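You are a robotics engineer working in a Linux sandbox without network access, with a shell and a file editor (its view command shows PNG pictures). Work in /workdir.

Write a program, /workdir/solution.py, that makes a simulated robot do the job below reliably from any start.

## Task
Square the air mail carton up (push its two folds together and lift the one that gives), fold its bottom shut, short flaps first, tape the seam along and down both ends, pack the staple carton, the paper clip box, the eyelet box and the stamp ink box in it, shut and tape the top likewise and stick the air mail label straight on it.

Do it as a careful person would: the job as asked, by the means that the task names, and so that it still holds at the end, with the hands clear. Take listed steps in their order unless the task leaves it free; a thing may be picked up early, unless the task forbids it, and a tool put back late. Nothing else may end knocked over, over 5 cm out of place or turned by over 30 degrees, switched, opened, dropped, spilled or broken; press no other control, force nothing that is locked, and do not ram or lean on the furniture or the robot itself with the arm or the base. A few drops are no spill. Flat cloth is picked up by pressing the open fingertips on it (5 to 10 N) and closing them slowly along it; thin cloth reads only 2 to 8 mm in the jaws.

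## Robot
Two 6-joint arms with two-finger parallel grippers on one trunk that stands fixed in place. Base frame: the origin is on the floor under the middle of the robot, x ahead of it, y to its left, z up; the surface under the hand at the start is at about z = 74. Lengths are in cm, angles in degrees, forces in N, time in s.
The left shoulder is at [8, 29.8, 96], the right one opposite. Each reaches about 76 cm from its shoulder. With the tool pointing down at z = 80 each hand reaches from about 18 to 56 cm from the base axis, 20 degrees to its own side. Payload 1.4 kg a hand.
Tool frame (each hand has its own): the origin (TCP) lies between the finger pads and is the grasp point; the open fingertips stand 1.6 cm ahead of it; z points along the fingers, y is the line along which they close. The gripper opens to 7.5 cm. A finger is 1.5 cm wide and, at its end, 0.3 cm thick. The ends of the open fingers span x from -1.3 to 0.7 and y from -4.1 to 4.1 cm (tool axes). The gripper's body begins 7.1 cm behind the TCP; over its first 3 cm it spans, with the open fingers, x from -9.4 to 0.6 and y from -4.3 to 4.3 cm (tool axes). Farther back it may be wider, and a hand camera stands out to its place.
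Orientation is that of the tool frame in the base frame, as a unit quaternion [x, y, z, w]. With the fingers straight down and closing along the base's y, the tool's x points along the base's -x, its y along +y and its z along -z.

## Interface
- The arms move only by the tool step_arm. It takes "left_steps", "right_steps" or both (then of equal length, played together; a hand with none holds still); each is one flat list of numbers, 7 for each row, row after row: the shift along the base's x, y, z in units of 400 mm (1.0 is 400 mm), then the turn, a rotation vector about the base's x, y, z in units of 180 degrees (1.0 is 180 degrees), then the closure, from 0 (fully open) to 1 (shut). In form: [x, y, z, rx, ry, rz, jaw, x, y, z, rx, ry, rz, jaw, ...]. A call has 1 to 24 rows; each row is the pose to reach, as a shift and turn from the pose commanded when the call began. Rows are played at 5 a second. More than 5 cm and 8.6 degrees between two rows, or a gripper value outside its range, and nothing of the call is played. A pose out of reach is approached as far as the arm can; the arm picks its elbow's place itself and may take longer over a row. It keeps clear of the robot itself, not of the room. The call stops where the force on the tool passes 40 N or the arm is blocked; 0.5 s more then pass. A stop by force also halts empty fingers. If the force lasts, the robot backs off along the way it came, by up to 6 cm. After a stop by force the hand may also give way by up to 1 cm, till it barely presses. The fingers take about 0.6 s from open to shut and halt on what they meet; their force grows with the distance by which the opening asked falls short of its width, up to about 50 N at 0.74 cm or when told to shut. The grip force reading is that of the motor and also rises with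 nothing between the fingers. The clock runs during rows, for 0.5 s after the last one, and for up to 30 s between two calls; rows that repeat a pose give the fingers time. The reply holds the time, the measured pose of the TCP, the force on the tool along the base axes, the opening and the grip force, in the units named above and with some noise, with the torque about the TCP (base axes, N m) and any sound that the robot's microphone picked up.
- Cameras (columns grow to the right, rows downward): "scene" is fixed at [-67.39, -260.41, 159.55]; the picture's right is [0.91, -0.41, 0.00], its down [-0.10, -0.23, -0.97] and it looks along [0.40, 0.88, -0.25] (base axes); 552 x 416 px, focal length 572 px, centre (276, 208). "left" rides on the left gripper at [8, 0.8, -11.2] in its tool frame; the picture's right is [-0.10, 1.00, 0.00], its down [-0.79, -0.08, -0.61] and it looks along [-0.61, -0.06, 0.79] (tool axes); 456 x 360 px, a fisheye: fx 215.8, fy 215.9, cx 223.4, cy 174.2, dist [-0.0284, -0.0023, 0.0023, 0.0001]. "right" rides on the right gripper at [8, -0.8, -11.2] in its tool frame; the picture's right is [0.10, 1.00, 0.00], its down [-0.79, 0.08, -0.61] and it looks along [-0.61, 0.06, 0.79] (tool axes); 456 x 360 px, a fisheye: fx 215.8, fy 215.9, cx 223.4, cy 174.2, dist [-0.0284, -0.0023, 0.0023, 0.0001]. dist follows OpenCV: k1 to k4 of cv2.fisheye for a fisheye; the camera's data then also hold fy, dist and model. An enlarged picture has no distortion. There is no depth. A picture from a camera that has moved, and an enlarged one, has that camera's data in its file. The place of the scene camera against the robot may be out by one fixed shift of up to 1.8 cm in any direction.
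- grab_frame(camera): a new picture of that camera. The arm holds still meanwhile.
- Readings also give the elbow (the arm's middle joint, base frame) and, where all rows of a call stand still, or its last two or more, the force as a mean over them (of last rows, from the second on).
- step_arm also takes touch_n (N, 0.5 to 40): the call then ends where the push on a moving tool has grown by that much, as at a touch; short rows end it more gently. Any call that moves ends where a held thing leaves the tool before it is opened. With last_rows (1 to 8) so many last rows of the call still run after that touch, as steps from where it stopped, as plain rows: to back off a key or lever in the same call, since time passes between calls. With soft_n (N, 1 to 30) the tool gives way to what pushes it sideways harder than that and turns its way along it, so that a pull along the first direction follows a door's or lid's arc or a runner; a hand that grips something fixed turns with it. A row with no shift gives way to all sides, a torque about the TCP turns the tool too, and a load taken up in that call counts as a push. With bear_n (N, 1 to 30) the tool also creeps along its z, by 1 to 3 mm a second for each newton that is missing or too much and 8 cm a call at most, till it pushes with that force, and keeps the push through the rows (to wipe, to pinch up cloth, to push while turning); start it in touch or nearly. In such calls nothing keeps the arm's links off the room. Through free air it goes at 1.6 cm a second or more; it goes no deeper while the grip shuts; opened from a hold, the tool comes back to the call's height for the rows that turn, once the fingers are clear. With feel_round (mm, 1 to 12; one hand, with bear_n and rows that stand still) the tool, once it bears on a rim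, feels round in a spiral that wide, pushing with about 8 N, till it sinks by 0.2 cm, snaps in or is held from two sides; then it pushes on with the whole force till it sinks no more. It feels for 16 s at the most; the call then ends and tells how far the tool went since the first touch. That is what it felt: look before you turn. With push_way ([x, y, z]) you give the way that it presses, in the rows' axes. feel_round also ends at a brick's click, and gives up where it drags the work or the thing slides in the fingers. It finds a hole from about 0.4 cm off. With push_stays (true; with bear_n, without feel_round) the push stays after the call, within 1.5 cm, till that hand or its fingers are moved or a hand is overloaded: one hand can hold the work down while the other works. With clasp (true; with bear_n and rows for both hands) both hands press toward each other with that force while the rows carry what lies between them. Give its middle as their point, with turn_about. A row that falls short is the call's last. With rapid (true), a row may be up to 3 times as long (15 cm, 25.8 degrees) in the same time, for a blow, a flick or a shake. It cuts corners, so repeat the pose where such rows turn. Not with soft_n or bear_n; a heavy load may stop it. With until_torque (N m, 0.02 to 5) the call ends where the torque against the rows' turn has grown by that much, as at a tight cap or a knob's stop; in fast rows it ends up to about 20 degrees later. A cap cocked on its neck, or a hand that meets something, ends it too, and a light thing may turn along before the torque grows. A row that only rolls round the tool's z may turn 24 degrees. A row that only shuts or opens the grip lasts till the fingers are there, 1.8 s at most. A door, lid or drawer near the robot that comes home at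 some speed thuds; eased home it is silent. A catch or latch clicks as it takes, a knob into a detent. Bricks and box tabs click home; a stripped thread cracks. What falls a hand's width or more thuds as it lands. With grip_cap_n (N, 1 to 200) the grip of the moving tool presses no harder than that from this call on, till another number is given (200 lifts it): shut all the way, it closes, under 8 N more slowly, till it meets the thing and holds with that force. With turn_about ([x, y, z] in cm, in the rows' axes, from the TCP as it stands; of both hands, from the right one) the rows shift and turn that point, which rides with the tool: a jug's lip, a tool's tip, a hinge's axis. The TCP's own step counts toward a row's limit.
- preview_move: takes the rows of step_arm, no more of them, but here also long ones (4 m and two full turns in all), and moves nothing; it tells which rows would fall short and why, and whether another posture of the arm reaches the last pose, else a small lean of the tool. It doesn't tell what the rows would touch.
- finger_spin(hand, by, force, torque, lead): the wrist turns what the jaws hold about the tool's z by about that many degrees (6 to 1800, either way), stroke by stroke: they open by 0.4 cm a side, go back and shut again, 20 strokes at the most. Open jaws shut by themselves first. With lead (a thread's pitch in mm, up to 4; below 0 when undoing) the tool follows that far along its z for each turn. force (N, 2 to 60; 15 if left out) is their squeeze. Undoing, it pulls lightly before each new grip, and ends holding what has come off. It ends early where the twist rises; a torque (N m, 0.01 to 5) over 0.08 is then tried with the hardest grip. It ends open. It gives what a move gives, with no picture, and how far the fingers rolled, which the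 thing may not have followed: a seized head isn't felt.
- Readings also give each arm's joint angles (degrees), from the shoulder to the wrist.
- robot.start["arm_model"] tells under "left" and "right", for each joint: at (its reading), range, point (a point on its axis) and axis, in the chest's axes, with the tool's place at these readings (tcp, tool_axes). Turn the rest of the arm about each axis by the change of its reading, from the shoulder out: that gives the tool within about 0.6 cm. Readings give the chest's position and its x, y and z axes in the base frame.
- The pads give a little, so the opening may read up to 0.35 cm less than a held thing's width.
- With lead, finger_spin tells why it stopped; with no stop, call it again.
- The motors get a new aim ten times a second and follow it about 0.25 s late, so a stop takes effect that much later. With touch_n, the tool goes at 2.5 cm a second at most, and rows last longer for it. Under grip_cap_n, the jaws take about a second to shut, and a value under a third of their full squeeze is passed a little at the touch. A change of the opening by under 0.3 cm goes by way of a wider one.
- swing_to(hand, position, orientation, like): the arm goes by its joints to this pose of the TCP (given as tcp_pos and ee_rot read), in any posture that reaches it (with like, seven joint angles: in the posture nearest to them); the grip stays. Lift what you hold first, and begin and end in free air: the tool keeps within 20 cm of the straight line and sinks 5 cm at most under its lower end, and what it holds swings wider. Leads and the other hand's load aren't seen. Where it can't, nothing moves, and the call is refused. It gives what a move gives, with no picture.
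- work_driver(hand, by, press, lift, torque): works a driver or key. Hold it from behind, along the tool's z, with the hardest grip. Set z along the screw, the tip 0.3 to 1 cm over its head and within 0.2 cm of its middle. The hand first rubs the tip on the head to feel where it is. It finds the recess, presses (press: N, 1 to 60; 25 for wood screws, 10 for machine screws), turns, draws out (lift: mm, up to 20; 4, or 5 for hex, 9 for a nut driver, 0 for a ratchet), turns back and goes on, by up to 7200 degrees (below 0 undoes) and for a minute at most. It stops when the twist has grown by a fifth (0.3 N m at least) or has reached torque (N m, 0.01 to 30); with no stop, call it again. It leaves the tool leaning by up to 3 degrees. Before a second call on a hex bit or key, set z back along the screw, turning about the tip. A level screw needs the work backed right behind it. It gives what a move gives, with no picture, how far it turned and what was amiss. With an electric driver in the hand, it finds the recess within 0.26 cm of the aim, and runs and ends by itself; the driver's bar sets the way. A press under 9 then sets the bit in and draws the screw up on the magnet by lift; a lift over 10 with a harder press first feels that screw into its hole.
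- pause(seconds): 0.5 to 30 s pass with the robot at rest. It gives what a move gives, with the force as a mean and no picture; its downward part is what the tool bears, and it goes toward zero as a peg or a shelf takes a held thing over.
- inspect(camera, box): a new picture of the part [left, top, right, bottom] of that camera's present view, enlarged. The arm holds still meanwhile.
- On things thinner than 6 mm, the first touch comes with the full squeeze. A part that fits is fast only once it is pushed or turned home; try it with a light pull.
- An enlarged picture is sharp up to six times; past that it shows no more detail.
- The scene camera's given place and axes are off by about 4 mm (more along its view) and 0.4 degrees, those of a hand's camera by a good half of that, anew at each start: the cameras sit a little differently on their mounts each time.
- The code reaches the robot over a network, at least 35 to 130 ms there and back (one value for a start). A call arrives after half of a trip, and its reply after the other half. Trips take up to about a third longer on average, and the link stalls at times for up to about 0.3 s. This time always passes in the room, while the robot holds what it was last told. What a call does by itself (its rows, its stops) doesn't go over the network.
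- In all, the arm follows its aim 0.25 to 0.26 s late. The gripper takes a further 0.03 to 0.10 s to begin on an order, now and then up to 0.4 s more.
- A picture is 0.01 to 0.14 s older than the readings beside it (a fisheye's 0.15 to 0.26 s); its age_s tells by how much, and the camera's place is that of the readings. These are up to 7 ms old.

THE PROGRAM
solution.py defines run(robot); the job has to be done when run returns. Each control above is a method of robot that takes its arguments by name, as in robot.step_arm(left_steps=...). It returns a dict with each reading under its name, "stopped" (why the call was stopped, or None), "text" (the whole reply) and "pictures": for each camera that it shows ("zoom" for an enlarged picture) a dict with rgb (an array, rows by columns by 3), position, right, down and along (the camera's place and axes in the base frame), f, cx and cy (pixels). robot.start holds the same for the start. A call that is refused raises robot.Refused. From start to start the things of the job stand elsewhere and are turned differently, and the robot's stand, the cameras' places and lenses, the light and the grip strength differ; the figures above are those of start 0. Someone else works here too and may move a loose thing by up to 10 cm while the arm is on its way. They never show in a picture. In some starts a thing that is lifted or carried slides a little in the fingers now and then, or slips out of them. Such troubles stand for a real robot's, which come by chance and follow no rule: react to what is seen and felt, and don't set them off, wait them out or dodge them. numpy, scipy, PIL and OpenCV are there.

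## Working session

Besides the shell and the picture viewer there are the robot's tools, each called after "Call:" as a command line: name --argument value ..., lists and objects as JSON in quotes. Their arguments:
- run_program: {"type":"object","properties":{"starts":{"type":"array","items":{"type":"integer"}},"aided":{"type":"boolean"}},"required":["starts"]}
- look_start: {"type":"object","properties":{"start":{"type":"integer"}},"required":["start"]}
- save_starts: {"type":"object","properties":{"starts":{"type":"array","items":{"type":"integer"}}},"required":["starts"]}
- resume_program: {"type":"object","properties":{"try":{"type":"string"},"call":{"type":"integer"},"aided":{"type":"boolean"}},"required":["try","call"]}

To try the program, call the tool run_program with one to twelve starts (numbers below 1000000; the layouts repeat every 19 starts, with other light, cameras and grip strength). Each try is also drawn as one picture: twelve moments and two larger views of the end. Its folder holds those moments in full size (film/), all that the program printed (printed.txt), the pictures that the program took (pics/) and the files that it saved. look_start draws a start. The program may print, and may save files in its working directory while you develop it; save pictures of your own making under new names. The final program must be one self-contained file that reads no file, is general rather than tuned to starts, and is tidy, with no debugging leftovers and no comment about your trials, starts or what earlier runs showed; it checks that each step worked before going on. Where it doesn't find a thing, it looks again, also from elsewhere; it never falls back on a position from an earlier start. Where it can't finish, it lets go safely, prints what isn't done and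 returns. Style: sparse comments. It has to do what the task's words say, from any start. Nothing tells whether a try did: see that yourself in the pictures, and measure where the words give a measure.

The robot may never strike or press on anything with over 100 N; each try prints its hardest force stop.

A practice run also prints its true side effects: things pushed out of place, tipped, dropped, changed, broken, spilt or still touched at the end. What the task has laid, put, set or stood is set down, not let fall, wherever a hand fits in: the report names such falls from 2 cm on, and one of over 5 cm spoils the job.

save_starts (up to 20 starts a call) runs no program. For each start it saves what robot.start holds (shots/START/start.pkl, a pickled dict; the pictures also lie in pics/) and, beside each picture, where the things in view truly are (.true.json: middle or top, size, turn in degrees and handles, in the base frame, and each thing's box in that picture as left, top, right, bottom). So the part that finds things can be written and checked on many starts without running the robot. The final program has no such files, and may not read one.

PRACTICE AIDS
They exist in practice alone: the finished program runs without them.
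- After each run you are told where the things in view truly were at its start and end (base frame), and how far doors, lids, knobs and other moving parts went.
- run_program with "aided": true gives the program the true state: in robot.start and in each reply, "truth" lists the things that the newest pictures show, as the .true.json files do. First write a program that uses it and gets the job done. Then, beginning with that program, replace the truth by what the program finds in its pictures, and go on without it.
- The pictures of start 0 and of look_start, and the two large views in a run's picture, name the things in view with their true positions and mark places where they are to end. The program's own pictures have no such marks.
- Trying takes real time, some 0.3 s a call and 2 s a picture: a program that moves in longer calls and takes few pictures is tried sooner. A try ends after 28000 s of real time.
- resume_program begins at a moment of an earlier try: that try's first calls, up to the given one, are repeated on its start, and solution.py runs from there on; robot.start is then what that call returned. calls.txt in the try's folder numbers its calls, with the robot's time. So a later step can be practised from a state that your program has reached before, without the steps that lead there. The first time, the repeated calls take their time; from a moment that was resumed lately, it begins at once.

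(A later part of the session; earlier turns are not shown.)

Call:
run_program --starts '[221,222,212,213,215,218,220,223]' --aided true

```text
start 221: the program ran to its end; ended at 88 s after 56 calls; force stops 0; side effects: ac label is still touched; picture: runs/068_start221/film.png
truly, at the start (base frame, cm): staple carton middle [25.3, 45.2, 75.5], turned 171.0 degrees; air mail carton inside top [35.5, 12.0, 81.3], turned -90.0 degrees; paper clip box middle [31.0, 32.6, 75.2], turned -9.0 degrees; eyelet box middle [39.8, 26.4, 75.4], turned 95.0 degrees; stamp ink box middle [58.0, 14.7, 75.7], turned -166.0 degrees; air mail label middle [53.5, -40.0, 81.5], turned -90.0 degrees; air mail carton back bottom flap middle [31.4, -2.0, 75.1], turned to 0.0 degrees (shut 90.0, open 0.0); air mail carton right bottom flap middle [31.8, -5.5, 74.4], turned to -0.0 degrees (shut 90.0, open 0.0); air mail carton back wall middle [40.0, -2.0, 75.1], turned to 178.0 degrees (shut 90.0, open 0.0); air mail carton left bottom flap middle [31.8, 15.5, 74.8], turned to 0.0 degrees (shut 90.0, open 0.0); air mail carton front bottom flap middle [31.4, 12.0, 74.2], turned to 0.0 degrees (shut 90.0, open 0.0); air mail carton right wall middle [40.0, -5.5, 74.4], turned to 2.0 degrees (shut 90.0, open 0.0); air mail carton left wall middle [40.0, 15.5, 74.8], turned to 2.0 degrees (shut 90.0, open 0.0); air mail carton back top flap middle [48.6, -2.0, 75.1], turned to 0.0 degrees (shut 90.0, open 0.0); air mail carton right top flap middle [48.2, -5.5, 74.4], turned to -0.0 degrees (shut 90.0, open 0.0); air mail carton left top flap middle [48.2, 15.5, 74.8], turned to 0.0 degrees (shut 90.0, open 0.0)
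truly, at the end (base frame, cm): staple carton middle [25.3, 45.2, 75.5], turned 171.0 degrees; air mail carton inside top [35.5, 12.0, 81.3], turned -90.0 degrees; paper clip box middle [31.0, 32.6, 75.2], turned -9.0 degrees; eyelet box middle [39.8, 26.4, 75.4], turned 95.0 degrees; stamp ink box middle [58.0, 14.7, 75.7], turned -166.0 degrees; air mail label middle [47.5, -40.1, 90.5], turned -90.0 degrees; blue tape gun middle [32.9, -43.0, 76.9], turned 55.0 degrees; label feeder middle [56.1, -40.0, 77.7], turned -90.0 degrees; air mail carton left bottom flap middle [31.8, 15.5, 74.8], turned to 0.0 degrees (shut 90.0, open 0.0); air mail carton left wall middle [40.0, 15.5, 74.8], turned to 2.0 degrees (shut 90.0, open 0.0); air mail carton front bottom flap middle [31.4, 12.0, 74.2], turned to 0.0 degrees (shut 90.0, open 0.0); air mail carton left top flap middle [48.2, 15.5, 74.8], turned to 0.0 degrees (shut 90.0, open 0.0); air mail carton front top flap middle [48.6, 12.0, 74.2], turned to 0.0 degrees (shut 90.0, open 0.0); air mail carton right wall middle [40.0, -5.5, 74.4], turned to 2.0 degrees (shut 90.0, open 0.0); air mail carton right top flap middle [48.2, -5.5, 74.4], turned to -0.0 degrees (shut 90.0, open 0.0); air mail carton right bottom flap middle [31.8, -5.5, 74.4], turned to -0.0 degrees (shut 90.0, open 0.0)
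truly, parts that move: air mail carton back bottom flap turns from 90 (shut) to 0 (open) degrees: 0 at the start, 0 to 0 on the way, 0 at the end; air mail carton right bottom flap turns from 90 (shut) to 0 (open) degrees: -0 at the start, -0 to -0 on the way, -0 at the end; air mail carton back wall turns from 90 (shut) to 0 (open) degrees: 178 at the start, 178 to 178 on the way, 178 at the end; air mail carton left bottom flap turns from 90 (shut) to 0 (open) degrees: 0 at the start, 0 to 0 on the way, 0 at the end; air mail carton front bottom flap turns from 90 (shut) to 0 (open) degrees: 0 at the start, 0 to 0 on the way, 0 at the end; air mail carton right wall turns from 90 (shut) to 0 (open) degrees: 2 at the start, 2 to 2 on the way, 2 at the end; air mail carton left wall turns from 90 (shut) to 0 (open) degrees: 2 at the start, 2 to 2 on the way, 2 at the end; air mail carton back top flap turns from 90 (shut) to 0 (open) degrees: 0 at the start, 0 to 0 on the way, 0 at the end

start 222: the program ran to its end; ended at 118 s after 73 calls; force stops 0; side effects: ac label is still touched; picture: runs/068_start222/film.png
truly, at the start (base frame, cm): staple carton middle [24.4, 31.7, 75.5], turned 136.0 degrees; air mail carton inside top [34.6, 13.9, 81.3], turned -129.0 degrees; paper clip box middle [43.9, 41.5, 75.2], turned 27.0 degrees; eyelet box middle [41.8, 29.4, 75.4], turned -91.0 degrees; stamp ink box middle [54.7, 22.1, 75.7], turned 177.0 degrees; air mail label middle [56.9, -44.9, 81.5], turned -74.0 degrees; air mail carton back wall middle [29.2, 0.2, 75.1], turned to 178.0 degrees (shut 90.0, open 0.0); air mail carton right wall middle [26.9, -2.5, 74.4], turned to 2.0 degrees (shut 90.0, open 0.0); air mail carton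 back bottom flap middle [22.5, 5.7, 75.1], turned to 0.0 degrees (shut 90.0, open 0.0); air mail carton back top flap middle [35.8, -5.3, 75.1], turned to 0.0 degrees (shut 90.0, open 0.0); air mail carton right top flap middle [33.3, -7.7, 74.4], turned to -0.0 degrees (shut 90.0, open 0.0); air mail carton front bottom flap middle [31.4, 16.5, 74.2], turned to 0.0 degrees (shut 90.0, open 0.0); air mail carton left wall middle [40.3, 13.7, 74.8], turned to 2.0 degrees (shut 90.0, open 0.0); air mail carton front top flap middle [44.7, 5.5, 74.2], turned to 0.0 degrees (shut 90.0, open 0.0); air mail carton left bottom flap middle [33.9, 19.0, 74.8], turned to 0.0 degrees (shut 90.0, open 0.0); air mail carton left top flap middle [46.6, 8.5, 74.8], turned to 0.0 degrees (shut 90.0, open 0.0)
truly, at the end (base frame, cm): staple carton middle [24.4, 31.7, 75.5], turned 136.0 degrees; air mail carton inside top [34.6, 13.9, 81.3], turned -129.0 degrees; paper clip box middle [43.9, 41.5, 75.2], turned 27.0 degrees; eyelet box middle [41.8, 29.4, 75.4], turned -91.0 degrees; stamp ink box middle [54.7, 22.1, 75.7], turned 177.0 degrees; air mail label middle [51.1, -46.6, 90.1], turned -75.0 degrees; label feeder middle [59.0, -44.2, 77.7], turned -75.0 degrees; blue tape gun middle [34.5, -42.7, 76.9], turned 49.0 degrees; air mail carton left bottom flap middle [33.9, 19.0, 74.8], turned to 0.0 degrees (shut 90.0, open 0.0); air mail carton front bottom flap middle [31.4, 16.5, 74.2], turned to 0.0 degrees (shut 90.0, open 0.0); air mail carton left wall middle [40.3, 13.7, 74.8], turned to 2.0 degrees (shut 90.0, open 0.0); air mail carton back bottom flap middle [22.5, 5.7, 75.1], turned to 0.0 degrees (shut 90.0, open 0.0); air mail carton left top flap middle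 [46.6, 8.5, 74.8], turned to 0.0 degrees (shut 90.0, open 0.0); air mail carton front top flap middle [44.7, 5.5, 74.2], turned to 0.0 degrees (shut 90.0, open 0.0); air mail carton back wall middle [29.2, 0.2, 75.1], turned to 178.0 degrees (shut 90.0, open 0.0)
truly, parts that move: air mail carton back wall turns from 90 (shut) to 0 (open) degrees: 178 at the start, 178 to 178 on the way, 178 at the end; air mail carton right wall turns from 90 (shut) to 0 (open) degrees: 2 at the start, 2 to 2 on the way, 2 at the end; air mail carton back bottom flap turns from 90 (shut) to 0 (open) degrees: 0 at the start, 0 to 0 on the way, 0 at the end; air mail carton back top flap turns from 90 (shut) to 0 (open) degrees: 0 at the start, 0 to 0 on the way, 0 at the end; air mail carton right top flap turns from 90 (shut) to 0 (open) degrees: -0 at the start, -0 to -0 on the way, -0 at the end; air mail carton front bottom flap turns from 90 (shut) to 0 (open) degrees: 0 at the start, 0 to 0 on the way, 0 at the end; air mail carton left wall turns from 90 (shut) to 0 (open) degrees: 2 at the start, 2 to 2 on the way, 2 at the end; air mail carton front top flap turns from 90 (shut) to 0 (open) degrees: 0 at the start, 0 to 0 on the way, 0 at the end

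start 212: the program ran to its end; ended at 87 s after 56 calls; force stops 0; side effects: ac label is still touched; picture: runs/068_start212/film.png
truly, at the start (base frame, cm): staple carton middle [55.9, 44.6, 75.5], turned -71.0 degrees; air mail carton inside top [51.3, 5.8, 81.3], turned -138.0 degrees; paper clip box middle [34.8, 41.2, 75.2], turned -31.0 degrees; eyelet box middle [31.6, 26.9, 75.4], turned 94.0 degrees; stamp ink box middle [63.4, 28.2, 75.7], turned -180.0 degrees; air mail label middle [58.5, -50.0, 81.5], turned -90.0 degrees; air mail carton right bottom flap middle [35.7, -3.0, 74.4], turned to -0.0 degrees (shut 90.0, open 0.0); air mail carton back bottom flap middle [38.1, -0.4, 75.1], turned to 0.0 degrees (shut 90.0, open 0.0); air mail carton right wall middle [41.2, -9.2, 74.4], turned to 2.0 degrees (shut 90.0, open 0.0); air mail carton back wall middle [43.8, -6.9, 75.1], turned to 178.0 degrees (shut 90.0, open 0.0); air mail carton left bottom flap middle [51.4, 10.9, 74.8], turned to 0.0 degrees (shut 90.0, open 0.0); air mail carton front bottom flap middle [48.5, 8.9, 74.2], turned to 0.0 degrees (shut 90.0, open 0.0); air mail carton right top flap middle [46.7, -15.3, 74.4], turned to -0.0 degrees (shut 90.0, open 0.0); air mail carton back top flap middle [49.6, -13.3, 75.1], turned to 0.0 degrees (shut 90.0, open 0.0); air mail carton left wall middle [56.9, 4.8, 74.8], turned to 2.0 degrees (shut 90.0, open 0.0); air mail carton front top flap middle [60.0, -4.0, 74.2], turned to 0.0 degrees (shut 90.0, open 0.0)
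truly, at the end (base frame, cm): staple carton middle [55.9, 44.6, 75.5], turned -71.0 degrees; air mail carton inside top [51.3, 5.8, 81.3], turned -138.0 degrees; paper clip box middle [34.8, 41.2, 75.2], turned -31.0 degrees; eyelet box middle [31.6, 26.9, 75.4], turned 94.0 degrees; stamp ink box middle [63.4, 28.2, 75.7], turned -180.0 degrees; air mail label middle [52.9, -50.2, 90.7], turned -91.0 degrees; label feeder middle [61.1, -50.0, 77.7], turned -90.0 degrees; blue tape gun middle [35.7, -43.0, 76.9], turned 49.0 degrees; air mail carton right top flap middle [46.7, -15.3, 74.4], turned to -0.0 degrees (shut 90.0, open 0.0); air mail carton back top flap middle [49.6, -13.3, 75.1], turned to 0.0 degrees (shut 90.0, open 0.0); air mail carton left bottom flap middle [51.4, 10.9, 74.8], turned to 0.0 degrees (shut 90.0, open 0.0); air mail carton front bottom flap middle [48.5, 8.9, 74.2], turned to 0.0 degrees (shut 90.0, open 0.0); air mail carton back bottom flap middle [38.1, -0.4, 75.1], turned to 0.0 degrees (shut 90.0, open 0.0)
truly, parts that move: air mail carton right bottom flap turns from 90 (shut) to 0 (open) degrees: -0 at the start, -0 to -0 on the way, -0 at the end; air mail carton back bottom flap turns from 90 (shut) to 0 (open) degrees: 0 at the start, 0 to 0 on the way, 0 at the end; air mail carton right wall turns from 90 (shut) to 0 (open) degrees: 2 at the start, 2 to 2 on the way, 2 at the end; air mail carton back wall turns from 90 (shut) to 0 (open) degrees: 178 at the start, 178 to 178 on the way, 178 at the end; air mail carton left bottom flap turns from 90 (shut) to 0 (open) degrees: 0 at the start, 0 to 0 on the way, 0 at the end; air mail carton front bottom flap turns from 90 (shut) to 0 (open) degrees: 0 at the start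, 0 to 0 on the way, 0 at the end; air mail carton right top flap turns from 90 (shut) to 0 (open) degrees: -0 at the start, -0 to -0 on the way, -0 at the end; air mail carton back top flap turns from 90 (shut) to 0 (open) degrees: 0 at the start, 0 to 0 on the way, 0 at the end

start 213: the program ran to its end; ended at 89 s after 56 calls; force stops 0; side effects: ac label is still touched; picture: runs/068_start213/film.png
truly, at the start (base frame, cm): staple carton middle [28.8, 49.4, 75.5], turned -51.0 degrees; air mail carton inside top [35.5, 17.0, 81.3], turned -90.0 degrees; paper clip box middle [38.0, 52.9, 75.2], turned 113.0 degrees; eyelet box middle [51.8, 34.5, 75.4], turned 41.0 degrees; stamp ink box middle [52.1, 46.6, 75.7], turned -137.0 degrees; air mail label middle [53.5, -35.0, 81.5], turned -90.0 degrees; air mail carton back bottom flap middle [31.4, 3.0, 75.1], turned to 0.0 degrees (shut 90.0, open 0.0); air mail carton right bottom flap middle [31.8, -0.5, 74.4], turned to -0.0 degrees (shut 90.0, open 0.0); air mail carton back wall middle [40.0, 3.0, 75.1], turned to 178.0 degrees (shut 90.0, open 0.0); air mail carton right wall middle [40.0, -0.5, 74.4], turned to 2.0 degrees (shut 90.0, open 0.0); air mail carton front bottom flap middle [31.4, 17.0, 74.2], turned to 0.0 degrees (shut 90.0, open 0.0); air mail carton left bottom flap middle [31.8, 20.5, 74.8], turned to 0.0 degrees (shut 90.0, open 0.0); air mail carton left wall middle [40.0, 20.5, 74.8], turned to 2.0 degrees (shut 90.0, open 0.0); air mail carton back top flap middle [48.6, 3.0, 75.1], turned to 0.0 degrees (shut 90.0, open 0.0); air mail carton front top flap middle [48.6, 17.0, 74.2], turned to 0.0 degrees (shut 90.0, open 0.0); air mail carton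 left top flap middle [48.2, 20.5, 74.8], turned to 0.0 degrees (shut 90.0, open 0.0)
truly, at the end (base frame, cm): staple carton middle [28.8, 49.4, 75.5], turned -51.0 degrees; air mail carton inside top [35.5, 17.0, 81.3], turned -90.0 degrees; paper clip box middle [38.0, 52.9, 75.2], turned 113.0 degrees; eyelet box middle [51.8, 34.5, 75.4], turned 41.0 degrees; stamp ink box middle [52.1, 46.6, 75.7], turned -137.0 degrees; air mail label middle [48.2, -35.0, 91.7], turned -90.0 degrees; label feeder middle [56.1, -35.0, 77.7], turned -90.0 degrees; blue tape gun middle [33.4, -41.1, 76.9], turned 67.0 degrees; air mail carton left bottom flap middle [31.8, 20.5, 74.8], turned to 0.0 degrees (shut 90.0, open 0.0); air mail carton left wall middle [40.0, 20.5, 74.8], turned to 2.0 degrees (shut 90.0, open 0.0); air mail carton front bottom flap middle [31.4, 17.0, 74.2], turned to 0.0 degrees (shut 90.0, open 0.0); air mail carton left top flap middle [48.2, 20.5, 74.8], turned to 0.0 degrees (shut 90.0, open 0.0); air mail carton front top flap middle [48.6, 17.0, 74.2], turned to 0.0 degrees (shut 90.0, open 0.0); air mail carton right top flap middle [48.2, -0.5, 74.4], turned to -0.0 degrees (shut 90.0, open 0.0); air mail carton right wall middle [40.0, -0.5, 74.4], turned to 2.0 degrees (shut 90.0, open 0.0); air mail carton back bottom flap middle [31.4, 3.0, 75.1], turned to 0.0 degrees (shut 90.0, open 0.0)
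truly, parts that move: air mail carton back bottom flap turns from 90 (shut) to 0 (open) degrees: 0 at the start, 0 to 0 on the way, 0 at the end; air mail carton right bottom flap turns from 90 (shut) to 0 (open) degrees: -0 at the start, -0 to -0 on the way, -0 at the end; air mail carton back wall turns from 90 (shut) to 0 (open) degrees: 178 at the start, 178 to 178 on the way, 178 at the end; air mail carton right wall turns from 90 (shut) to 0 (open) degrees: 2 at the start, 2 to 2 on the way, 2 at the end; air mail carton front bottom flap turns from 90 (shut) to 0 (open) degrees: 0 at the start, 0 to 0 on the way, 0 at the end; air mail carton left bottom flap turns from 90 (shut) to 0 (open) degrees: 0 at the start, 0 to 0 on the way, 0 at the end; air mail carton left wall turns from 90 (shut) to 0 (open) degrees: 2 at the start, 2 to 2 on the way, 2 at the end; air mail carton back top flap turns from 90 (shut) to 0 (open) degrees: 0 at the start, 0 to 0 on the way, 0 at the end

start 215: the program ran to its end; ended at 88 s after 56 calls; force stops 0; side effects: ac label is still touched; picture: runs/068_start215/film.png
truly, at the start (base frame, cm): air mail carton middle [32.2, 3.7, 74.2], turned -94.0 degrees; staple carton middle [33.9, 25.0, 75.5], turned 38.0 degrees; air mail carton inside top [27.7, 4.1, 81.3], turned -94.0 degrees; paper clip box middle [60.2, 35.9, 75.2], turned -121.0 degrees; eyelet box middle [28.7, 34.5, 75.4], turned 102.0 degrees; stamp ink box middle [46.0, 52.0, 75.7], turned -17.0 degrees; air mail label middle [57.0, -41.1, 81.5], turned -102.0 degrees; air mail carton back wall middle [31.1, -10.2, 75.1], turned to 178.0 degrees (shut 90.0, open 0.0); air mail carton back bottom flap middle [22.5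, -9.6, 75.1], turned to 0.0 degrees (shut 90.0, open 0.0); air mail carton front bottom flap middle [23.6, 4.4, 74.2], turned to 0.0 degrees (shut 90.0, open 0.0); air mail carton left bottom flap middle [24.2, 7.8, 74.8], turned to 0.0 degrees (shut 90.0, open 0.0); air mail carton left wall middle [32.4, 7.2, 74.8], turned to 2.0 degrees (shut 90.0, open 0.0); air mail carton right bottom flap middle [22.7, -13.1, 74.4], turned to -0.0 degrees (shut 90.0, open 0.0); air mail carton right wall middle [30.9, -13.8, 74.4], turned to 2.0 degrees (shut 90.0, open 0.0); air mail carton back top flap middle [39.8, -10.9, 75.1], turned to 0.0 degrees (shut 90.0, open 0.0); air mail carton front top flap middle [40.8, 3.1, 74.2], turned to 0.0 degrees (shut 90.0, open 0.0)
truly, at the end (base frame, cm): air mail carton middle [32.2, 3.7, 74.2], turned -94.0 degrees; staple carton middle [33.9, 25.0, 75.5], turned 38.0 degrees; air mail carton inside top [27.7, 4.1, 81.3], turned -94.0 degrees; eyelet box middle [28.7, 34.5, 75.4], turned 102.0 degrees; stamp ink box middle [46.0, 52.0, 75.7], turned -17.0 degrees; air mail label middle [50.5, -40.0, 89.8], turned -102.0 degrees; label feeder middle [59.5, -41.6, 77.7], turned -102.0 degrees; blue tape gun middle [33.2, -42.6, 76.9], turned 42.0 degrees; air mail carton right top flap middle [39.1, -14.3, 74.4], turned to -0.0 degrees (shut 90.0, open 0.0); air mail carton back top flap middle [39.8, -10.9, 75.1], turned to 0.0 degrees (shut 90.0, open 0.0); air mail carton right wall middle [30.9, -13.8, 74.4], turned to 2.0 degrees (shut 90.0, open 0.0); air mail carton left bottom flap middle [24.2, 7.8, 74.8], turned to 0.0 degrees (shut 90.0, open 0.0); air mail carton left wall middle [32.4, 7.2, 74.8], turned to 2.0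 degrees (shut 90.0, open 0.0); air mail carton back wall middle [31.1, -10.2, 75.1], turned to 178.0 degrees (shut 90.0, open 0.0); air mail carton left top flap middle [40.7, 6.6, 74.8], turned to 0.0 degrees (shut 90.0, open 0.0); air mail carton right bottom flap middle [22.7, -13.1, 74.4], turned to -0.0 degrees (shut 90.0, open 0.0)
truly, parts that move: air mail carton back wall turns from 90 (shut) to 0 (open) degrees: 178 at the start, 178 to 178 on the way, 178 at the end; air mail carton back bottom flap turns from 90 (shut) to 0 (open) degrees: 0 at the start, 0 to 0 on the way, 0 at the end; air mail carton front bottom flap turns from 90 (shut) to 0 (open) degrees: 0 at the start, 0 to 0 on the way, 0 at the end; air mail carton left bottom flap turns from 90 (shut) to 0 (open) degrees: 0 at the start, 0 to 0 on the way, 0 at the end; air mail carton left wall turns from 90 (shut) to 0 (open) degrees: 2 at the start, 2 to 2 on the way, 2 at the end; air mail carton right bottom flap turns from 90 (shut) to 0 (open) degrees: -0 at the start, -0 to -0 on the way, -0 at the end; air mail carton right wall turns from 90 (shut) to 0 (open) degrees: 2 at the start, 2 to 2 on the way, 2 at the end; air mail carton back top flap turns from 90 (shut) to 0 (open) degrees: 0 at the start, 0 to 0 on the way, 0 at the end

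start 218: the program ran to its end; ended at 92 s after 58 calls; force stops 0; side effects: ac label is still touched; picture: runs/068_start218/film.png
truly, at the start (base frame, cm): air mail carton middle [47.9, 2.1, 74.2], turned -77.0 degrees; staple carton middle [45.9, 19.0, 75.5], turned 29.0 degrees; air mail carton inside top [43.5, 1.1, 81.3], turned -77.0 degrees; paper clip box middle [61.3, 25.3, 75.2], turned -172.0 degrees; eyelet box middle [73.9, 23.0, 75.4], turned 3.0 degrees; stamp ink box middle [49.0, 47.8, 75.7], turned 71.0 degrees; air mail label middle [76.5, -45.4, 81.5], turned -125.0 degrees; air mail carton front bottom flap middle [39.5, 0.1, 74.2], turned to 0.0 degrees (shut 90.0, open 0.0); air mail carton left bottom flap middle [39.0, 3.6, 74.8], turned to 0.0 degrees (shut 90.0, open 0.0); air mail carton back bottom flap middle [42.8, -13.5, 75.1], turned to 0.0 degrees (shut 90.0, open 0.0); air mail carton left wall middle [47.1, 5.5, 74.8], turned to 2.0 degrees (shut 90.0, open 0.0); air mail carton right bottom flap middle [43.9, -16.8, 74.4], turned to -0.0 degrees (shut 90.0, open 0.0); air mail carton left top flap middle [55.1, 7.5, 74.8], turned to 0.0 degrees (shut 90.0, open 0.0); air mail carton back wall middle [51.1, -11.5, 75.1], turned to 178.0 degrees (shut 90.0, open 0.0); air mail carton right wall middle [52.0, -14.9, 74.4], turned to 2.0 degrees (shut 90.0, open 0.0); air mail carton back top flap middle [59.5, -9.5, 75.1], turned to 0.0 degrees (shut 90.0, open 0.0)
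truly, at the end (base frame, cm): air mail carton middle [47.9, 2.1, 74.2], turned -77.0 degrees; staple carton middle [45.9, 19.0, 75.5], turned 29.0 degrees; air mail carton inside top [43.5, 1.1, 81.3], turned -77.0 degrees; stamp ink box middle [49.0, 47.8, 75.7], turned 71.0 degrees; air mail label middle [71.9, -42.0, 90.9], turned -125.0 degrees; label feeder middle [78.6, -46.9, 77.7], turned -125.0 degrees; air mail carton right top flap middle [60.0, -13.0, 74.4], turned to -0.0 degrees (shut 90.0, open 0.0); air mail carton right wall middle [52.0, -14.9, 74.4], turned to 2.0 degrees (shut 90.0, open 0.0); air mail carton back top flap middle [59.5, -9.5, 75.1], turned to 0.0 degrees (shut 90.0, open 0.0); blue tape gun middle [34.2, -42.5, 76.9], turned 43.0 degrees; air mail carton back wall middle [51.1, -11.5, 75.1], turned to 178.0 degrees (shut 90.0, open 0.0); leaflet middle [84.0, -6.6, 87.3], turned -70.0 degrees; air mail carton right bottom flap middle [43.9, -16.8, 74.4], turned to -0.0 degrees (shut 90.0, open 0.0); air mail carton back bottom flap middle [42.8, -13.5, 75.1], turned to 0.0 degrees (shut 90.0, open 0.0); air mail carton left bottom flap middle [39.0, 3.6, 74.8], turned to 0.0 degrees (shut 90.0, open 0.0); air mail carton left wall middle [47.1, 5.5, 74.8], turned to 2.0 degrees (shut 90.0, open 0.0)
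truly, parts that move: air mail carton front bottom flap turns from 90 (shut) to 0 (open) degrees: 0 at the start, 0 to 0 on the way, 0 at the end; air mail carton left bottom flap turns from 90 (shut) to 0 (open) degrees: 0 at the start, 0 to 0 on the way, 0 at the end; air mail carton back bottom flap turns from 90 (shut) to 0 (open) degrees: 0 at the start, 0 to 0 on the way, 0 at the end; air mail carton left wall turns from 90 (shut) to 0 (open) degrees: 2 at the start, 2 to 2 on the way, 2 at the end; air mail carton right bottom flap turns from 90 (shut) to 0 (open) degrees: -0 at the start, -0 to -0 on the way, -0 at the end; air mail carton left top flap turns from 90 (shut) to 0 (open) degrees: 0 at the start, 0 to 0 on the way, 0 at the end; air mail carton back wall turns from 90 (shut) to 0 (open) degrees: 178 at the start, 178 to 178 on the way, 178 at the end; air mail carton right wall turns from 90 (shut) to 0 (open) degrees: 2 at the start, 2 to 2 on the way, 2 at the end

start 220: the program ran to its end; ended at 91 s after 56 calls; force stops 0; side effects: ac label is still touched; picture: runs/068_start220/film.png
truly, at the start (base frame, cm): air mail carton middle [30.0, 2.0, 74.2], turned -90.0 degrees; staple carton middle [47.4, 2.3, 75.5], turned -126.0 degrees; air mail carton inside top [25.5, 2.0, 81.3], turned -90.0 degrees; paper clip box middle [47.0, 25.0, 75.2], turned -135.0 degrees; eyelet box middle [40.4, 40.7, 75.4], turned -15.0 degrees; stamp ink box middle [51.2, 14.0, 75.7], turned 94.0 degrees; air mail label middle [43.5, -50.0, 81.5], turned -90.0 degrees; air mail carton back wall middle [30.0, -12.0, 75.1], turned to 178.0 degrees (shut 90.0, open 0.0); air mail carton left top flap middle [38.2, 5.5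, 74.8], turned to 0.0 degrees (shut 90.0, open 0.0); air mail carton left wall middle [30.0, 5.5, 74.8], turned to 2.0 degrees (shut 90.0, open 0.0); air mail carton right wall middle [30.0, -15.5, 74.4], turned to 2.0 degrees (shut 90.0, open 0.0); air mail carton back top flap middle [38.6, -12.0, 75.1], turned to 0.0 degrees (shut 90.0, open 0.0); air mail carton back bottom flap middle [21.4, -12.0, 75.1], turned to 0.0 degrees (shut 90.0, open 0.0); air mail carton right top flap middle [38.2, -15.5, 74.4], turned to -0.0 degrees (shut 90.0, open 0.0); air mail carton front top flap middle [38.6, 2.0, 74.2], turned to 0.0 degrees (shut 90.0, open 0.0); air mail carton left bottom flap middle [21.8, 5.5, 74.8], turned to 0.0 degrees (shut 90.0, open 0.0)
truly, at the end (base frame, cm): air mail carton middle [30.0, 2.0, 74.2], turned -90.0 degrees; staple carton middle [47.4, 2.3, 75.5], turned -126.0 degrees; air mail carton inside top [25.5, 2.0, 81.3], turned -90.0 degrees; paper clip box middle [47.0, 25.0, 75.2], turned -135.0 degrees; eyelet box middle [40.4, 40.7, 75.4], turned -15.0 degrees; stamp ink box middle [51.2, 14.0, 75.7], turned 94.0 degrees; air mail label middle [37.9, -50.3, 90.0], turned -90.0 degrees; blue tape gun middle [28.6, -43.4, 76.9], turned 43.0 degrees; label feeder middle [46.1, -50.0, 77.7], turned -90.0 degrees; air mail carton right wall middle [30.0, -15.5, 74.4], turned to 2.0 degrees (shut 90.0, open 0.0); air mail carton left wall middle [30.0, 5.5, 74.8], turned to 2.0 degrees (shut 90.0, open 0.0); air mail carton left top flap middle [38.2, 5.5, 74.8], turned to 0.0 degrees (shut 90.0, open 0.0); air mail carton left bottom flap middle [21.8, 5.5, 74.8], turned to 0.0 degrees (shut 90.0, open 0.0); air mail carton back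 wall middle [30.0, -12.0, 75.1], turned to 178.0 degrees (shut 90.0, open 0.0); air mail carton back top flap middle [38.6, -12.0, 75.1], turned to 0.0 degrees (shut 90.0, open 0.0); air mail carton back bottom flap middle [21.4, -12.0, 75.1], turned to 0.0 degrees (shut 90.0, open 0.0)
truly, parts that move: air mail carton back wall turns from 90 (shut) to 0 (open) degrees: 178 at the start, 178 to 178 on the way, 178 at the end; air mail carton left top flap turns from 90 (shut) to 0 (open) degrees: 0 at the start, 0 to 0 on the way, 0 at the end; air mail carton left wall turns from 90 (shut) to 0 (open) degrees: 2 at the start, 2 to 2 on the way, 2 at the end; air mail carton right wall turns from 90 (shut) to 0 (open) degrees: 2 at the start, 2 to 2 on the way, 2 at the end; air mail carton back top flap turns from 90 (shut) to 0 (open) degrees: 0 at the start, 0 to 0 on the way, 0 at the end; air mail carton back bottom flap turns from 90 (shut) to 0 (open) degrees: 0 at the start, 0 to 0 on the way, 0 at the end; air mail carton right top flap turns from 90 (shut) to 0 (open) degrees: -0 at the start, -0 to -0 on the way, -0 at the end; air mail carton front top flap turns from 90 (shut) to 0 (open) degrees: 0 at the start, 0 to 0 on the way, 0 at the end

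start 223: the program ran to its end; ended at 88 s after 56 calls; force stops 0; side effects: ac label is still touched; picture: runs/068_start223/film.png
truly, at the start (base frame, cm): air mail carton middle [40.5, 12.9, 74.2], turned 9.0 degrees; staple carton middle [40.3, 33.8, 75.5], turned 138.0 degrees; air mail carton inside top [41.2, 8.5, 81.3], turned 9.0 degrees; paper clip box middle [47.9, 49.9, 75.2], turned -19.0 degrees; eyelet box middle [57.3, 40.4, 75.4], turned 151.0 degrees; stamp ink box middle [68.6, 34.4, 75.7], turned -130.0 degrees; air mail label middle [69.7, -32.7, 81.5], turned -111.0 degrees; air mail carton left bottom flap middle [38.3, 4.2, 74.8], turned to 0.0 degrees (shut 90.0, open 0.0); air mail carton front bottom flap middle [41.8, 4.4, 74.2], turned to 0.0 degrees (shut 90.0, open 0.0); air mail carton left wall middle [37.0, 12.4, 74.8], turned to 2.0 degrees (shut 90.0, open 0.0); air mail carton left top flap middle [35.7, 20.5, 74.8], turned to 0.0 degrees (shut 90.0, open 0.0); air mail carton front top flap middle [39.1, 21.5, 74.2], turned to 0.0 degrees (shut 90.0, open 0.0); air mail carton back bottom flap middle [55.6, 6.6, 75.1], turned to 0.0 degrees (shut 90.0, open 0.0); blue tape gun middle [47.0, -25.4, 76.9], turned 3.0 degrees; air mail carton back wall middle [54.3, 15.1, 75.1], turned to 178.0 degrees (shut 90.0, open 0.0); air mail carton right bottom flap middle [59.1, 7.5, 74.4], turned to -0.0 degrees (shut 90.0, open 0.0)
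truly, at the end (base frame, cm): air mail carton middle [40.5, 12.9, 74.2], turned 9.0 degrees; staple carton middle [40.3, 33.8, 75.5], turned 138.0 degrees; air mail carton inside top [41.2, 8.5, 81.3], turned 9.0 degrees; paper clip box middle [47.9, 49.9, 75.2], turned -19.0 degrees; eyelet box middle [57.3, 40.4, 75.4], turned 151.0 degrees; stamp ink box middle [68.6, 34.4, 75.7], turned -130.0 degrees; air mail label middle [64.2, -30.5, 90.0], turned -111.0 degrees; label feeder middle [72.1, -33.7, 77.7], turned -111.0 degrees; air mail carton left top flap middle [35.7, 20.5, 74.8], turned to 0.0 degrees (shut 90.0, open 0.0); blue tape gun middle [35.4, -43.2, 76.9], turned 49.0 degrees; air mail carton front top flap middle [39.1, 21.5, 74.2], turned to 0.0 degrees (shut 90.0, open 0.0); air mail carton left wall middle [37.0, 12.4, 74.8], turned to 2.0 degrees (shut 90.0, open 0.0); air mail carton back top flap middle [52.9, 23.6, 75.1], turned to 0.0 degrees (shut 90.0, open 0.0); leaflet middle [80.7, 3.9, 87.3], turned -87.0 degrees; air mail carton back bottom flap middle [55.6, 6.6, 75.1], turned to 0.0 degrees (shut 90.0, open 0.0); air mail carton back wall middle [54.3, 15.1, 75.1], turned to 178.0 degrees (shut 90.0, open 0.0)
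truly, parts that move: air mail carton left bottom flap turns from 90 (shut) to 0 (open) degrees: 0 at the start, 0 to 0 on the way, 0 at the end; air mail carton front bottom flap turns from 90 (shut) to 0 (open) degrees: 0 at the start, 0 to 0 on the way, 0 at the end; air mail carton left wall turns from 90 (shut) to 0 (open) degrees: 2 at the start, 2 to 2 on the way, 2 at the end; air mail carton left top flap turns from 90 (shut) to 0 (open) degrees: 0 at the start, 0 to 0 on the way, 0 at the end; air mail carton front top flap turns from 90 (shut) to 0 (open) degrees: 0 at the start, 0 to 0 on the way, 0 at the end; air mail carton back bottom flap turns from 90 (shut) to 0 (open) degrees: 0 at the start, 0 to 0 on the way, 0 at the end; air mail carton back wall turns from 90 (shut) to 0 (open) degrees: 178 at the start, 178 to 178 on the way, 178 at the end; air mail carton right bottom flap turns from 90 (shut) to 0 (open) degrees: -0 at the start, -0 to -0 on the way, -0 at the end
```

```bash
cd /workdir && for s in 221 222 213; do echo "== $s"; grep -E "GRIP|LAB |STOP|Trace|Error" runs/068_start$s/log.txt | sed -e 's/take_label//; s/ t0//g; s/logged:1//' | cut -c4-150; done; for s in 212 215 218 220 223; do echo "== $s"; grep -E "GRIP|STOP|Trace|Error" runs/068_start$s/log.txt; grep -E "LAB " runs/068_start$s/log.txt | tail -5 | sed -e 's/take_label//; s/ t0//g; s/logged:1//' | cut -c4-150; done
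```

```text
== 221
P pitch 40 skew 0 roll camL opening 7.09 variant (0, 0)
LAB :3 tip(-7.63 -0.43 4.60) want(-7.49 -0.46 4.74) label (0.0 0.0 0.0) y0 feeder (2.6 0.0 -3.8) y0 w7.08 g0 F(1 0 1)
LAB :8 tip(-2.40 -0.54 0.83) want(-2.48 -0.59 0.74) label (0.0 0.0 0.0) y0 feeder (2.6 0.0 -3.8) y0 w7.08 g0 F(-2 0 1)
LAB :13 tip(-3.08 -0.47 0.32) want(-3.00 -0.63 0.78) label (0.0 0.0 0.0) y0 feeder (2.6 0.0 -3.8) y0 w6.08 g0 F(1 -0 -0)
LAB :13 tip(-3.38 -0.61 0.71) want(-3.37 -0.63 0.93) label (0.0 0.0 0.0) y0 feeder (2.6 0.0 -3.8) y0 w5.08 g0 F(1 -0 -1)
LAB :13 tip(-3.53 -0.61 1.05) want(-3.66 -0.62 1.08) label (0.0 0.0 0.2) y0 feeder (2.6 0.0 -3.8) y0 w4.08 g0 F(2 0 -1)
LAB :13 tip(-4.09 -0.67 0.92) want(-3.88 -0.62 1.22) label (0.0 0.0 0.2) y0 feeder (2.6 0.0 -3.8) y0 w3.08 g0 F(1 -0 -1)
LAB :13 tip(-4.33 -0.69 0.91) want(-4.02 -0.62 1.34) label (0.0 0.0 0.5) y0 feeder (2.6 0.0 -3.8) y0 w1.98 g0 F(2 -0 -0)
LAB :13 tip(-4.51 -0.62 0.96) want(-4.10 -0.62 1.43) label (0.1 0.0 0.7) y0 feeder (2.6 0.0 -3.8) y0 w0.96 g0 F(2 -0 -1)
LAB :13 tip(-4.09 -0.58 1.76) want(-4.10 -0.62 1.48) label (0.4 0.0 1.3) y0 t2 feeder (2.6 0.0 -3.8) y0 w0.02 g56 F(2 0 -0)
LAB :14 tip(-4.09 -0.57 1.76) want(-4.10 -0.62 1.48) label (0.4 0.0 1.3) y0 t2 feeder (2.6 0.0 -3.8) y0 w0.02 g56 F(1 -0 0)
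LAB :16 tip(-5.64 -0.59 4.34) want(-5.60 -0.62 4.48) label (-1.4 0.0 2.6) y0 t27 feeder (2.6 0.0 -3.8) y0 w0.02 g56 F(1 -0 -1)
LAB :23 tip(-9.14 -0.66 12.37) want(-9.10 -0.62 12.48) label (-6.0 -0.1 9.0) y0 t51 feeder (2.6 0.0 -3.8) y0 w0.02 g56 F(0 -0 -1)
 RESULT None err (-0.25 -0.39 -0.00)
== 222
P pitch 20 skew 0 roll camL opening 4.8 variant (1.6, 0)
LAB :3 tip(-7.12 -0.52 4.79) want(-6.93 -0.52 4.68) label (0.0 0.0 0.0) y0 feeder (2.6 -0.0 -3.8) y0 w4.77 g0 F(1 0 1)
LAB :8 tip(-1.75 -0.83 0.77) want(-1.58 -0.72 0.68) label (0.0 0.0 0.0) y0 feeder (2.6 -0.0 -3.8) y0 w4.77 g0 F(-5 0 2)
LAB :13 tip(-1.81 -0.72 0.29) want(-1.62 -0.60 0.61) label (0.0 0.0 0.0) y0 feeder (2.6 -0.0 -3.8) y0 w4.06 g0 F(-2 -1 1)
LAB :13 tip(-1.95 -0.67 0.06) want(-1.79 -0.60 0.64) label (0.0 0.0 0.0) y0 feeder (2.6 -0.0 -3.8) y0 w3.39 g0 F(1 -0 0)
LAB :13 tip(-2.16 -0.52 -0.23) want(-1.93 -0.60 0.66) label (0.0 0.0 0.0) y0 feeder (2.6 -0.0 -3.8) y0 w2.78 g0 F(1 -0 -0)
LAB :13 tip(-2.25 -0.49 -0.22) want(-2.04 -0.60 0.69) label (0.0 0.0 0.0) y0 feeder (2.6 -0.0 -3.8) y0 w2.08 g0 F(1 -1 -1)
LAB :13 tip(-2.30 -0.46 -0.08) want(-2.12 -0.60 0.72) label (0.0 0.0 0.0) y0 feeder (2.6 -0.0 -3.8) y0 w1.41 g0 F(0 -1 -0)
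LAB :13 tip(-2.38 -0.41 0.24) want(-2.16 -0.60 0.74) label (0.0 0.0 0.3) y0 feeder (2.6 -0.0 -3.8) y0 w0.74 g7 F(-2 -1 -0)
LAB :13 tip(-2.39 -0.42 0.25) want(-2.17 -0.60 0.75) label (0.0 0.0 0.3) y0 feeder (2.6 -0.0 -3.8) y0 w0.74 g7 F(1 -0 0)
LAB :14 tip(-2.39 -0.42 0.25) want(-2.17 -0.60 0.75) label (0.0 0.0 0.3) y0 feeder (2.6 -0.0 -3.8) y0 w0.74 g7 F(1 -1 0)
LAB :16 tip(-3.70 -0.26 0.58) want(-3.67 -0.59 3.75) label (-0.4 0.2 0.4) y-1 feeder (2.2 0.1 -3.8) y-1 w0.58 g50 F(9 0 -10)
LAB :18 tip(-3.37 -0.06 0.26) want(-2.17 -0.60 0.75) label (-0.4 0.1 0.3) y-1 feeder (2.2 0.1 -3.8) y-1 w0.51 g50 F(-13 0 3)
LAB :20 tip(-2.57 -0.47 0.34) want(-2.09 -0.60 0.71) label (-0.2 0.1 0.1) y0 feeder (2.2 0.1 -3.8) y-1 w1.63 g1 F(-4 -1 1)
LAB :20 tip(-2.29 -0.51 0.46) want(-1.84 -0.60 0.65) label (-0.2 0.1 0.0) y0 feeder (2.2 0.1 -3.8) y-1 w3.23 g0 F(-5 -0 2)
LAB :20 tip(-1.98 -0.58 0.44) want(-1.41 -0.61 0.59) label (-0.2 0.1 0.0) y0 feeder (2.2 0.1 -3.8) y-1 w4.83 g0 F(-8 -0 2)
LAB :21 tip(-6.55 -0.45 4.26) want(-6.41 -0.56 4.59) label (-0.2 0.1 0.0) y0 feeder (2.2 0.1 -3.8) y-1 w4.83 g0 F(1 -1 -1)
 RESULT -0.6 err (0.27 -0.53 -0.00)
LAB :3 tip(-8.22 -0.54 4.29) want(-8.18 -0.66 4.68) label (-0.2 0.1 0.0) y0 feeder (2.2 0.1 -3.8) y-1 w4.83 g0 F(1 -0 -1)
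LAB :8 tip(-3.21 -0.88 0.86) want(-3.19 -0.80 0.68) label (-0.2 0.1 0.0) y0 feeder (2.2 0.1 -3.8) y-1 w4.83 g0 F(-2 1 1)
LAB :13 tip(-3.29 -0.93 0.73) want(-3.38 -0.73 0.52) label (-0.2 0.1 0.0) y0 feeder (2.2 0.1 -3.8) y-1 w4.13 g0 F(-1 0 -0)
LAB :13 tip(-3.41 -0.85 0.60) want(-3.55 -0.73 0.54) label (-0.2 0.1 0.0) y0 feeder (2.2 0.1 -3.8) y-1 w3.46 g0 F(1 -0 0)
LAB :13 tip(-3.65 -0.71 0.37) want(-3.69 -0.73 0.57) label (-0.2 0.1 0.0) y0 feeder (2.2 0.1 -3.8) y-1 w2.75 g0 F(0 0 0)
LAB :13 tip(-3.68 -0.66 0.39) want(-3.80 -0.73 0.60) label (-0.2 0.1 0.0) y0 feeder (2.2 0.1 -3.8) y-1 w2.05 g0 F(1 -0 -0)
LAB :13 tip(-3.81 -0.52 0.23) want(-3.88 -0.74 0.62) label (-0.2 0.1 0.0) y0 feeder (2.2 0.1 -3.8) y-1 w1.34 g0 F(1 -1 -1)
LAB :13 tip(-3.84 -0.55 0.28) want(-3.92 -0.74 0.64) label (-0.2 0.1 0.1) y0 feeder (2.2 0.1 -3.8) y-1 w0.70 g1 F(2 0 -0)
LAB :13 tip(-3.77 -0.53 1.02) want(-3.93 -0.74 0.66) label (-0.1 0.1 0.7) y0 feeder (2.2 0.1 -3.8) y-1 w0.03 g33 F(2 1 0)
LAB :14 tip(-3.77 -0.53 1.02) want(-3.93 -0.74 0.66) label (-0.1 0.1 0.7) y0 feeder (2.2 0.1 -3.8) y-1 w0.03 g32 F(2 0 -0)
LAB :16 tip(-5.41 -0.72 3.39) want(-5.43 -0.76 3.66) label (-1.9 -0.2 1.9) y-1 t20 feeder (2.2 0.1 -3.8) y-1 w0.03 g32 F(1 -0 -2)
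LAB :23 tip(-8.98 -0.59 11.23) want(-8.93 -0.81 11.66) label (-6.0 -0.0 8.6) y-1 t35 feeder (2.2 0.1 -3.8) y-1 w0.03 g33 F(0 0 -1)
 RESULT None err (0.25 -0.55 -0.00)
== 213
P pitch 40 skew 0 roll camL opening 7.09 variant (1.8, 0)
LAB :3 tip(-5.63 -0.76 4.71) want(-5.53 -0.80 4.74) label (0.0 0.0 0.0) y0 feeder (2.6 0.0 -3.8) y0 w7.10 g0 F(2 -0 1)
LAB :8 tip(-0.73 -0.53 0.52) want(-0.57 -0.72 0.74) label (0.0 0.0 0.0) y0 feeder (2.6 0.0 -3.8) y0 w7.10 g0 F(-2 -0 1)
LAB :13 tip(-0.91 -0.76 0.57) want(-0.86 -0.91 1.09) label (0.0 0.0 0.3) y0 feeder (2.6 0.0 -3.8) y0 w6.08 g0 F(1 0 -1)
LAB :13 tip(-1.32 -0.71 0.66) want(-1.23 -0.91 1.24) label (0.0 0.0 0.5) y0 feeder (2.6 0.0 -3.8) y0 w5.07 g0 F(1 0 -2)
LAB :13 tip(-1.59 -0.82 0.88) want(-1.52 -0.91 1.39) label (0.1 0.0 0.7) y0 feeder (2.6 0.0 -3.8) y0 w4.10 g0 F(2 0 -0)
LAB :13 tip(-2.17 -0.84 0.75) want(-1.74 -0.91 1.53) label (0.1 0.0 0.8) y0 feeder (2.6 0.0 -3.8) y0 w3.08 g0 F(1 1 -2)
LAB :13 tip(-2.63 -0.83 0.54) want(-1.88 -0.91 1.65) label (0.2 0.0 0.8) y0 feeder (2.6 0.0 -3.8) y0 w1.99 g0 F(-0 -0 0)
LAB :13 tip(-2.75 -0.89 0.64) want(-1.96 -0.91 1.74) label (0.3 0.0 1.1) y0 feeder (2.6 0.0 -3.8) y0 w0.97 g0 F(1 -0 -1)
LAB :13 tip(-2.67 -0.85 0.82) want(-1.97 -0.91 1.79) label (0.5 0.0 1.4) y0 t1 feeder (2.6 0.0 -3.8) y0 w0.04 g52 F(0 0 -1)
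LAB :14 tip(-2.67 -0.85 0.82) want(-1.97 -0.91 1.79) label (0.5 0.0 1.4) y0 t1 feeder (2.6 0.0 -3.8) y0 w0.04 g52 F(0 -0 -0)
LAB :16 tip(-3.48 -0.88 4.51) want(-3.47 -0.91 4.79) label (-0.8 0.0 3.2) y0 t34 feeder (2.6 0.0 -3.8) y0 w0.04 g52 F(2 -1 -1)
LAB :23 tip(-7.02 -0.95 12.67) want(-6.97 -0.92 12.79) label (-5.3 0.0 10.2) y0 t51 feeder (2.6 0.0 -3.8) y0 w0.04 g53 F(0 1 -1)
 RESULT None err (-0.15 -0.52 -0.00)
== 212
GRIP pitch 20 skew 0 roll camL opening 4.8 variant (0.6, 0)
LAB :13 tip(-4.15 -0.47 0.63) want(-4.14 -0.64 0.58) label (0.1 0.0 0.7) y0 feeder (2.6 0.0 -3.8) y0 w0.02 g52 F(2 -2 -1)
LAB :14 tip(-4.15 -0.46 0.63) want(-4.14 -0.64 0.58) label (0.1 0.0 0.7) y0 feeder (2.6 0.0 -3.8) y0 w0.02 g52 F(2 -0 -1)
LAB :16 tip(-5.73 -0.66 3.20) want(-5.64 -0.62 3.58) label (-1.7 -0.3 2.0) y-1 t21 feeder (2.6 0.0 -3.8) y0 w0.02 g52 F(1 -0 -1)
LAB :23 tip(-9.19 -0.57 11.43) want(-9.14 -0.59 11.58) label (-5.6 -0.2 9.2) y-1 t35 feeder (2.6 0.0 -3.8) y0 w0.02 g52 F(1 -1 -1)
 RESULT None err (-0.46 -0.42 -0.00)
== 215
GRIP pitch 49 skew 15 roll camL opening 7.5 variant (-0.7, 0)
LAB :13 tip(-3.81 -0.60 2.73) want(-4.02 -0.78 1.70) label (0.6 0.0 1.7) y0 t6 feeder (2.5 0.0 -3.8) y0 w0.03 g57 F(0 0 1)
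LAB :14 tip(-3.81 -0.60 2.72) want(-4.02 -0.78 1.70) label (0.6 0.0 1.7) y0 t6 feeder (2.5 0.0 -3.8) y0 w0.03 g58 F(0 -0 0)
LAB :16 tip(-5.62 -0.68 4.49) want(-5.52 -0.81 4.70) label (-1.3 0.0 2.5) y0 t24 feeder (2.5 0.0 -3.8) y0 w0.03 g58 F(2 -1 -1)
LAB :23 tip(-9.09 -0.91 12.52) want(-9.02 -0.88 12.70) label (-6.6 -0.3 8.3) y0 t59 feeder (2.5 0.0 -3.8) y0 w0.03 g58 F(1 0 -2)
 RESULT None err (0.13 -0.48 -0.00)
== 218
GRIP pitch 20 skew 0 roll camL opening 4.8 variant (0, 0.6)
LAB :13 tip(-3.67 -0.46 1.10) want(-3.73 -0.29 1.23) label (0.1 0.1 0.8) y-1 t2 feeder (2.6 -0.0 -3.8) y0 w0.03 g54 F(0 -1 0)
LAB :14 tip(-3.66 -0.57 1.07) want(-3.73 -0.29 1.23) label (0.1 0.1 0.8) y-1 t2 feeder (2.6 -0.0 -3.8) y0 w0.03 g54 F(1 -1 -0)
LAB :16 tip(-5.15 -0.43 3.85) want(-5.23 -0.32 4.23) label (-1.6 0.1 2.2) y0 t24 feeder (2.6 -0.0 -3.8) y0 w0.03 g54 F(2 -0 -1)
LAB :23 tip(-8.76 -0.39 11.85) want(-8.73 -0.38 12.23) label (-5.7 0.1 9.4) y0 t34 feeder (2.6 -0.0 -3.8) y0 w0.03 g54 F(2 -0 -1)
 RESULT None err (0.46 -0.12 -0.00)
== 220
GRIP pitch 20 skew 0 roll camL opening 4.8 variant (0, -0.6)
LAB :13 tip(-4.48 -0.54 0.76) want(-4.44 -0.76 0.19) label (0.1 0.0 0.6) y0 feeder (2.6 0.0 -3.8) y0 w0.00 g59 F(1 0 -0)
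LAB :14 tip(-4.49 -0.55 0.77) want(-4.44 -0.76 0.19) label (0.1 0.0 0.6) y0 feeder (2.6 0.0 -3.8) y0 w0.00 g59 F(1 1 0)
LAB :16 tip(-6.04 -0.74 3.01) want(-5.94 -0.78 3.19) label (-1.5 -0.3 1.8) y-1 t19 feeder (2.6 0.0 -3.8) y0 w0.00 g59 F(1 -0 -1)
LAB :23 tip(-9.43 -0.81 11.14) want(-9.44 -0.81 11.19) label (-5.6 -0.3 8.5) y0 t36 feeder (2.6 0.0 -3.8) y0 w0.00 g60 F(0 1 -1)
 RESULT None err (-0.17 -0.71 -0.00)
== 223
GRIP pitch 30 skew 0 roll camL opening 6.0 variant (-0.7, 0)
LAB :13 tip(-4.61 -0.11 1.76) want(-4.77 -0.06 1.04) label (0.1 -0.1 1.1) y0 t4 feeder (2.6 -0.1 -3.8) y0 w0.00 g60 F(1 0 -1)
LAB :14 tip(-4.62 -0.11 1.73) want(-4.77 -0.06 1.04) label (0.1 -0.1 1.1) y0 t3 feeder (2.6 -0.1 -3.8) y0 w0.00 g59 F(1 -0 -0)
LAB :16 tip(-6.41 0.01 3.56) want(-6.27 -0.05 4.04) label (-1.7 0.1 2.0) y0 t20 feeder (2.6 -0.1 -3.8) y0 w0.00 g59 F(2 -0 -1)
LAB :23 tip(-9.62 -0.05 11.80) want(-9.77 -0.02 12.04) label (-5.9 0.1 8.5) y0 t43 feeder (2.6 -0.1 -3.8) y0 w0.00 g59 F(2 -0 0)
 RESULT None err (-0.06 0.09 -0.00)
```

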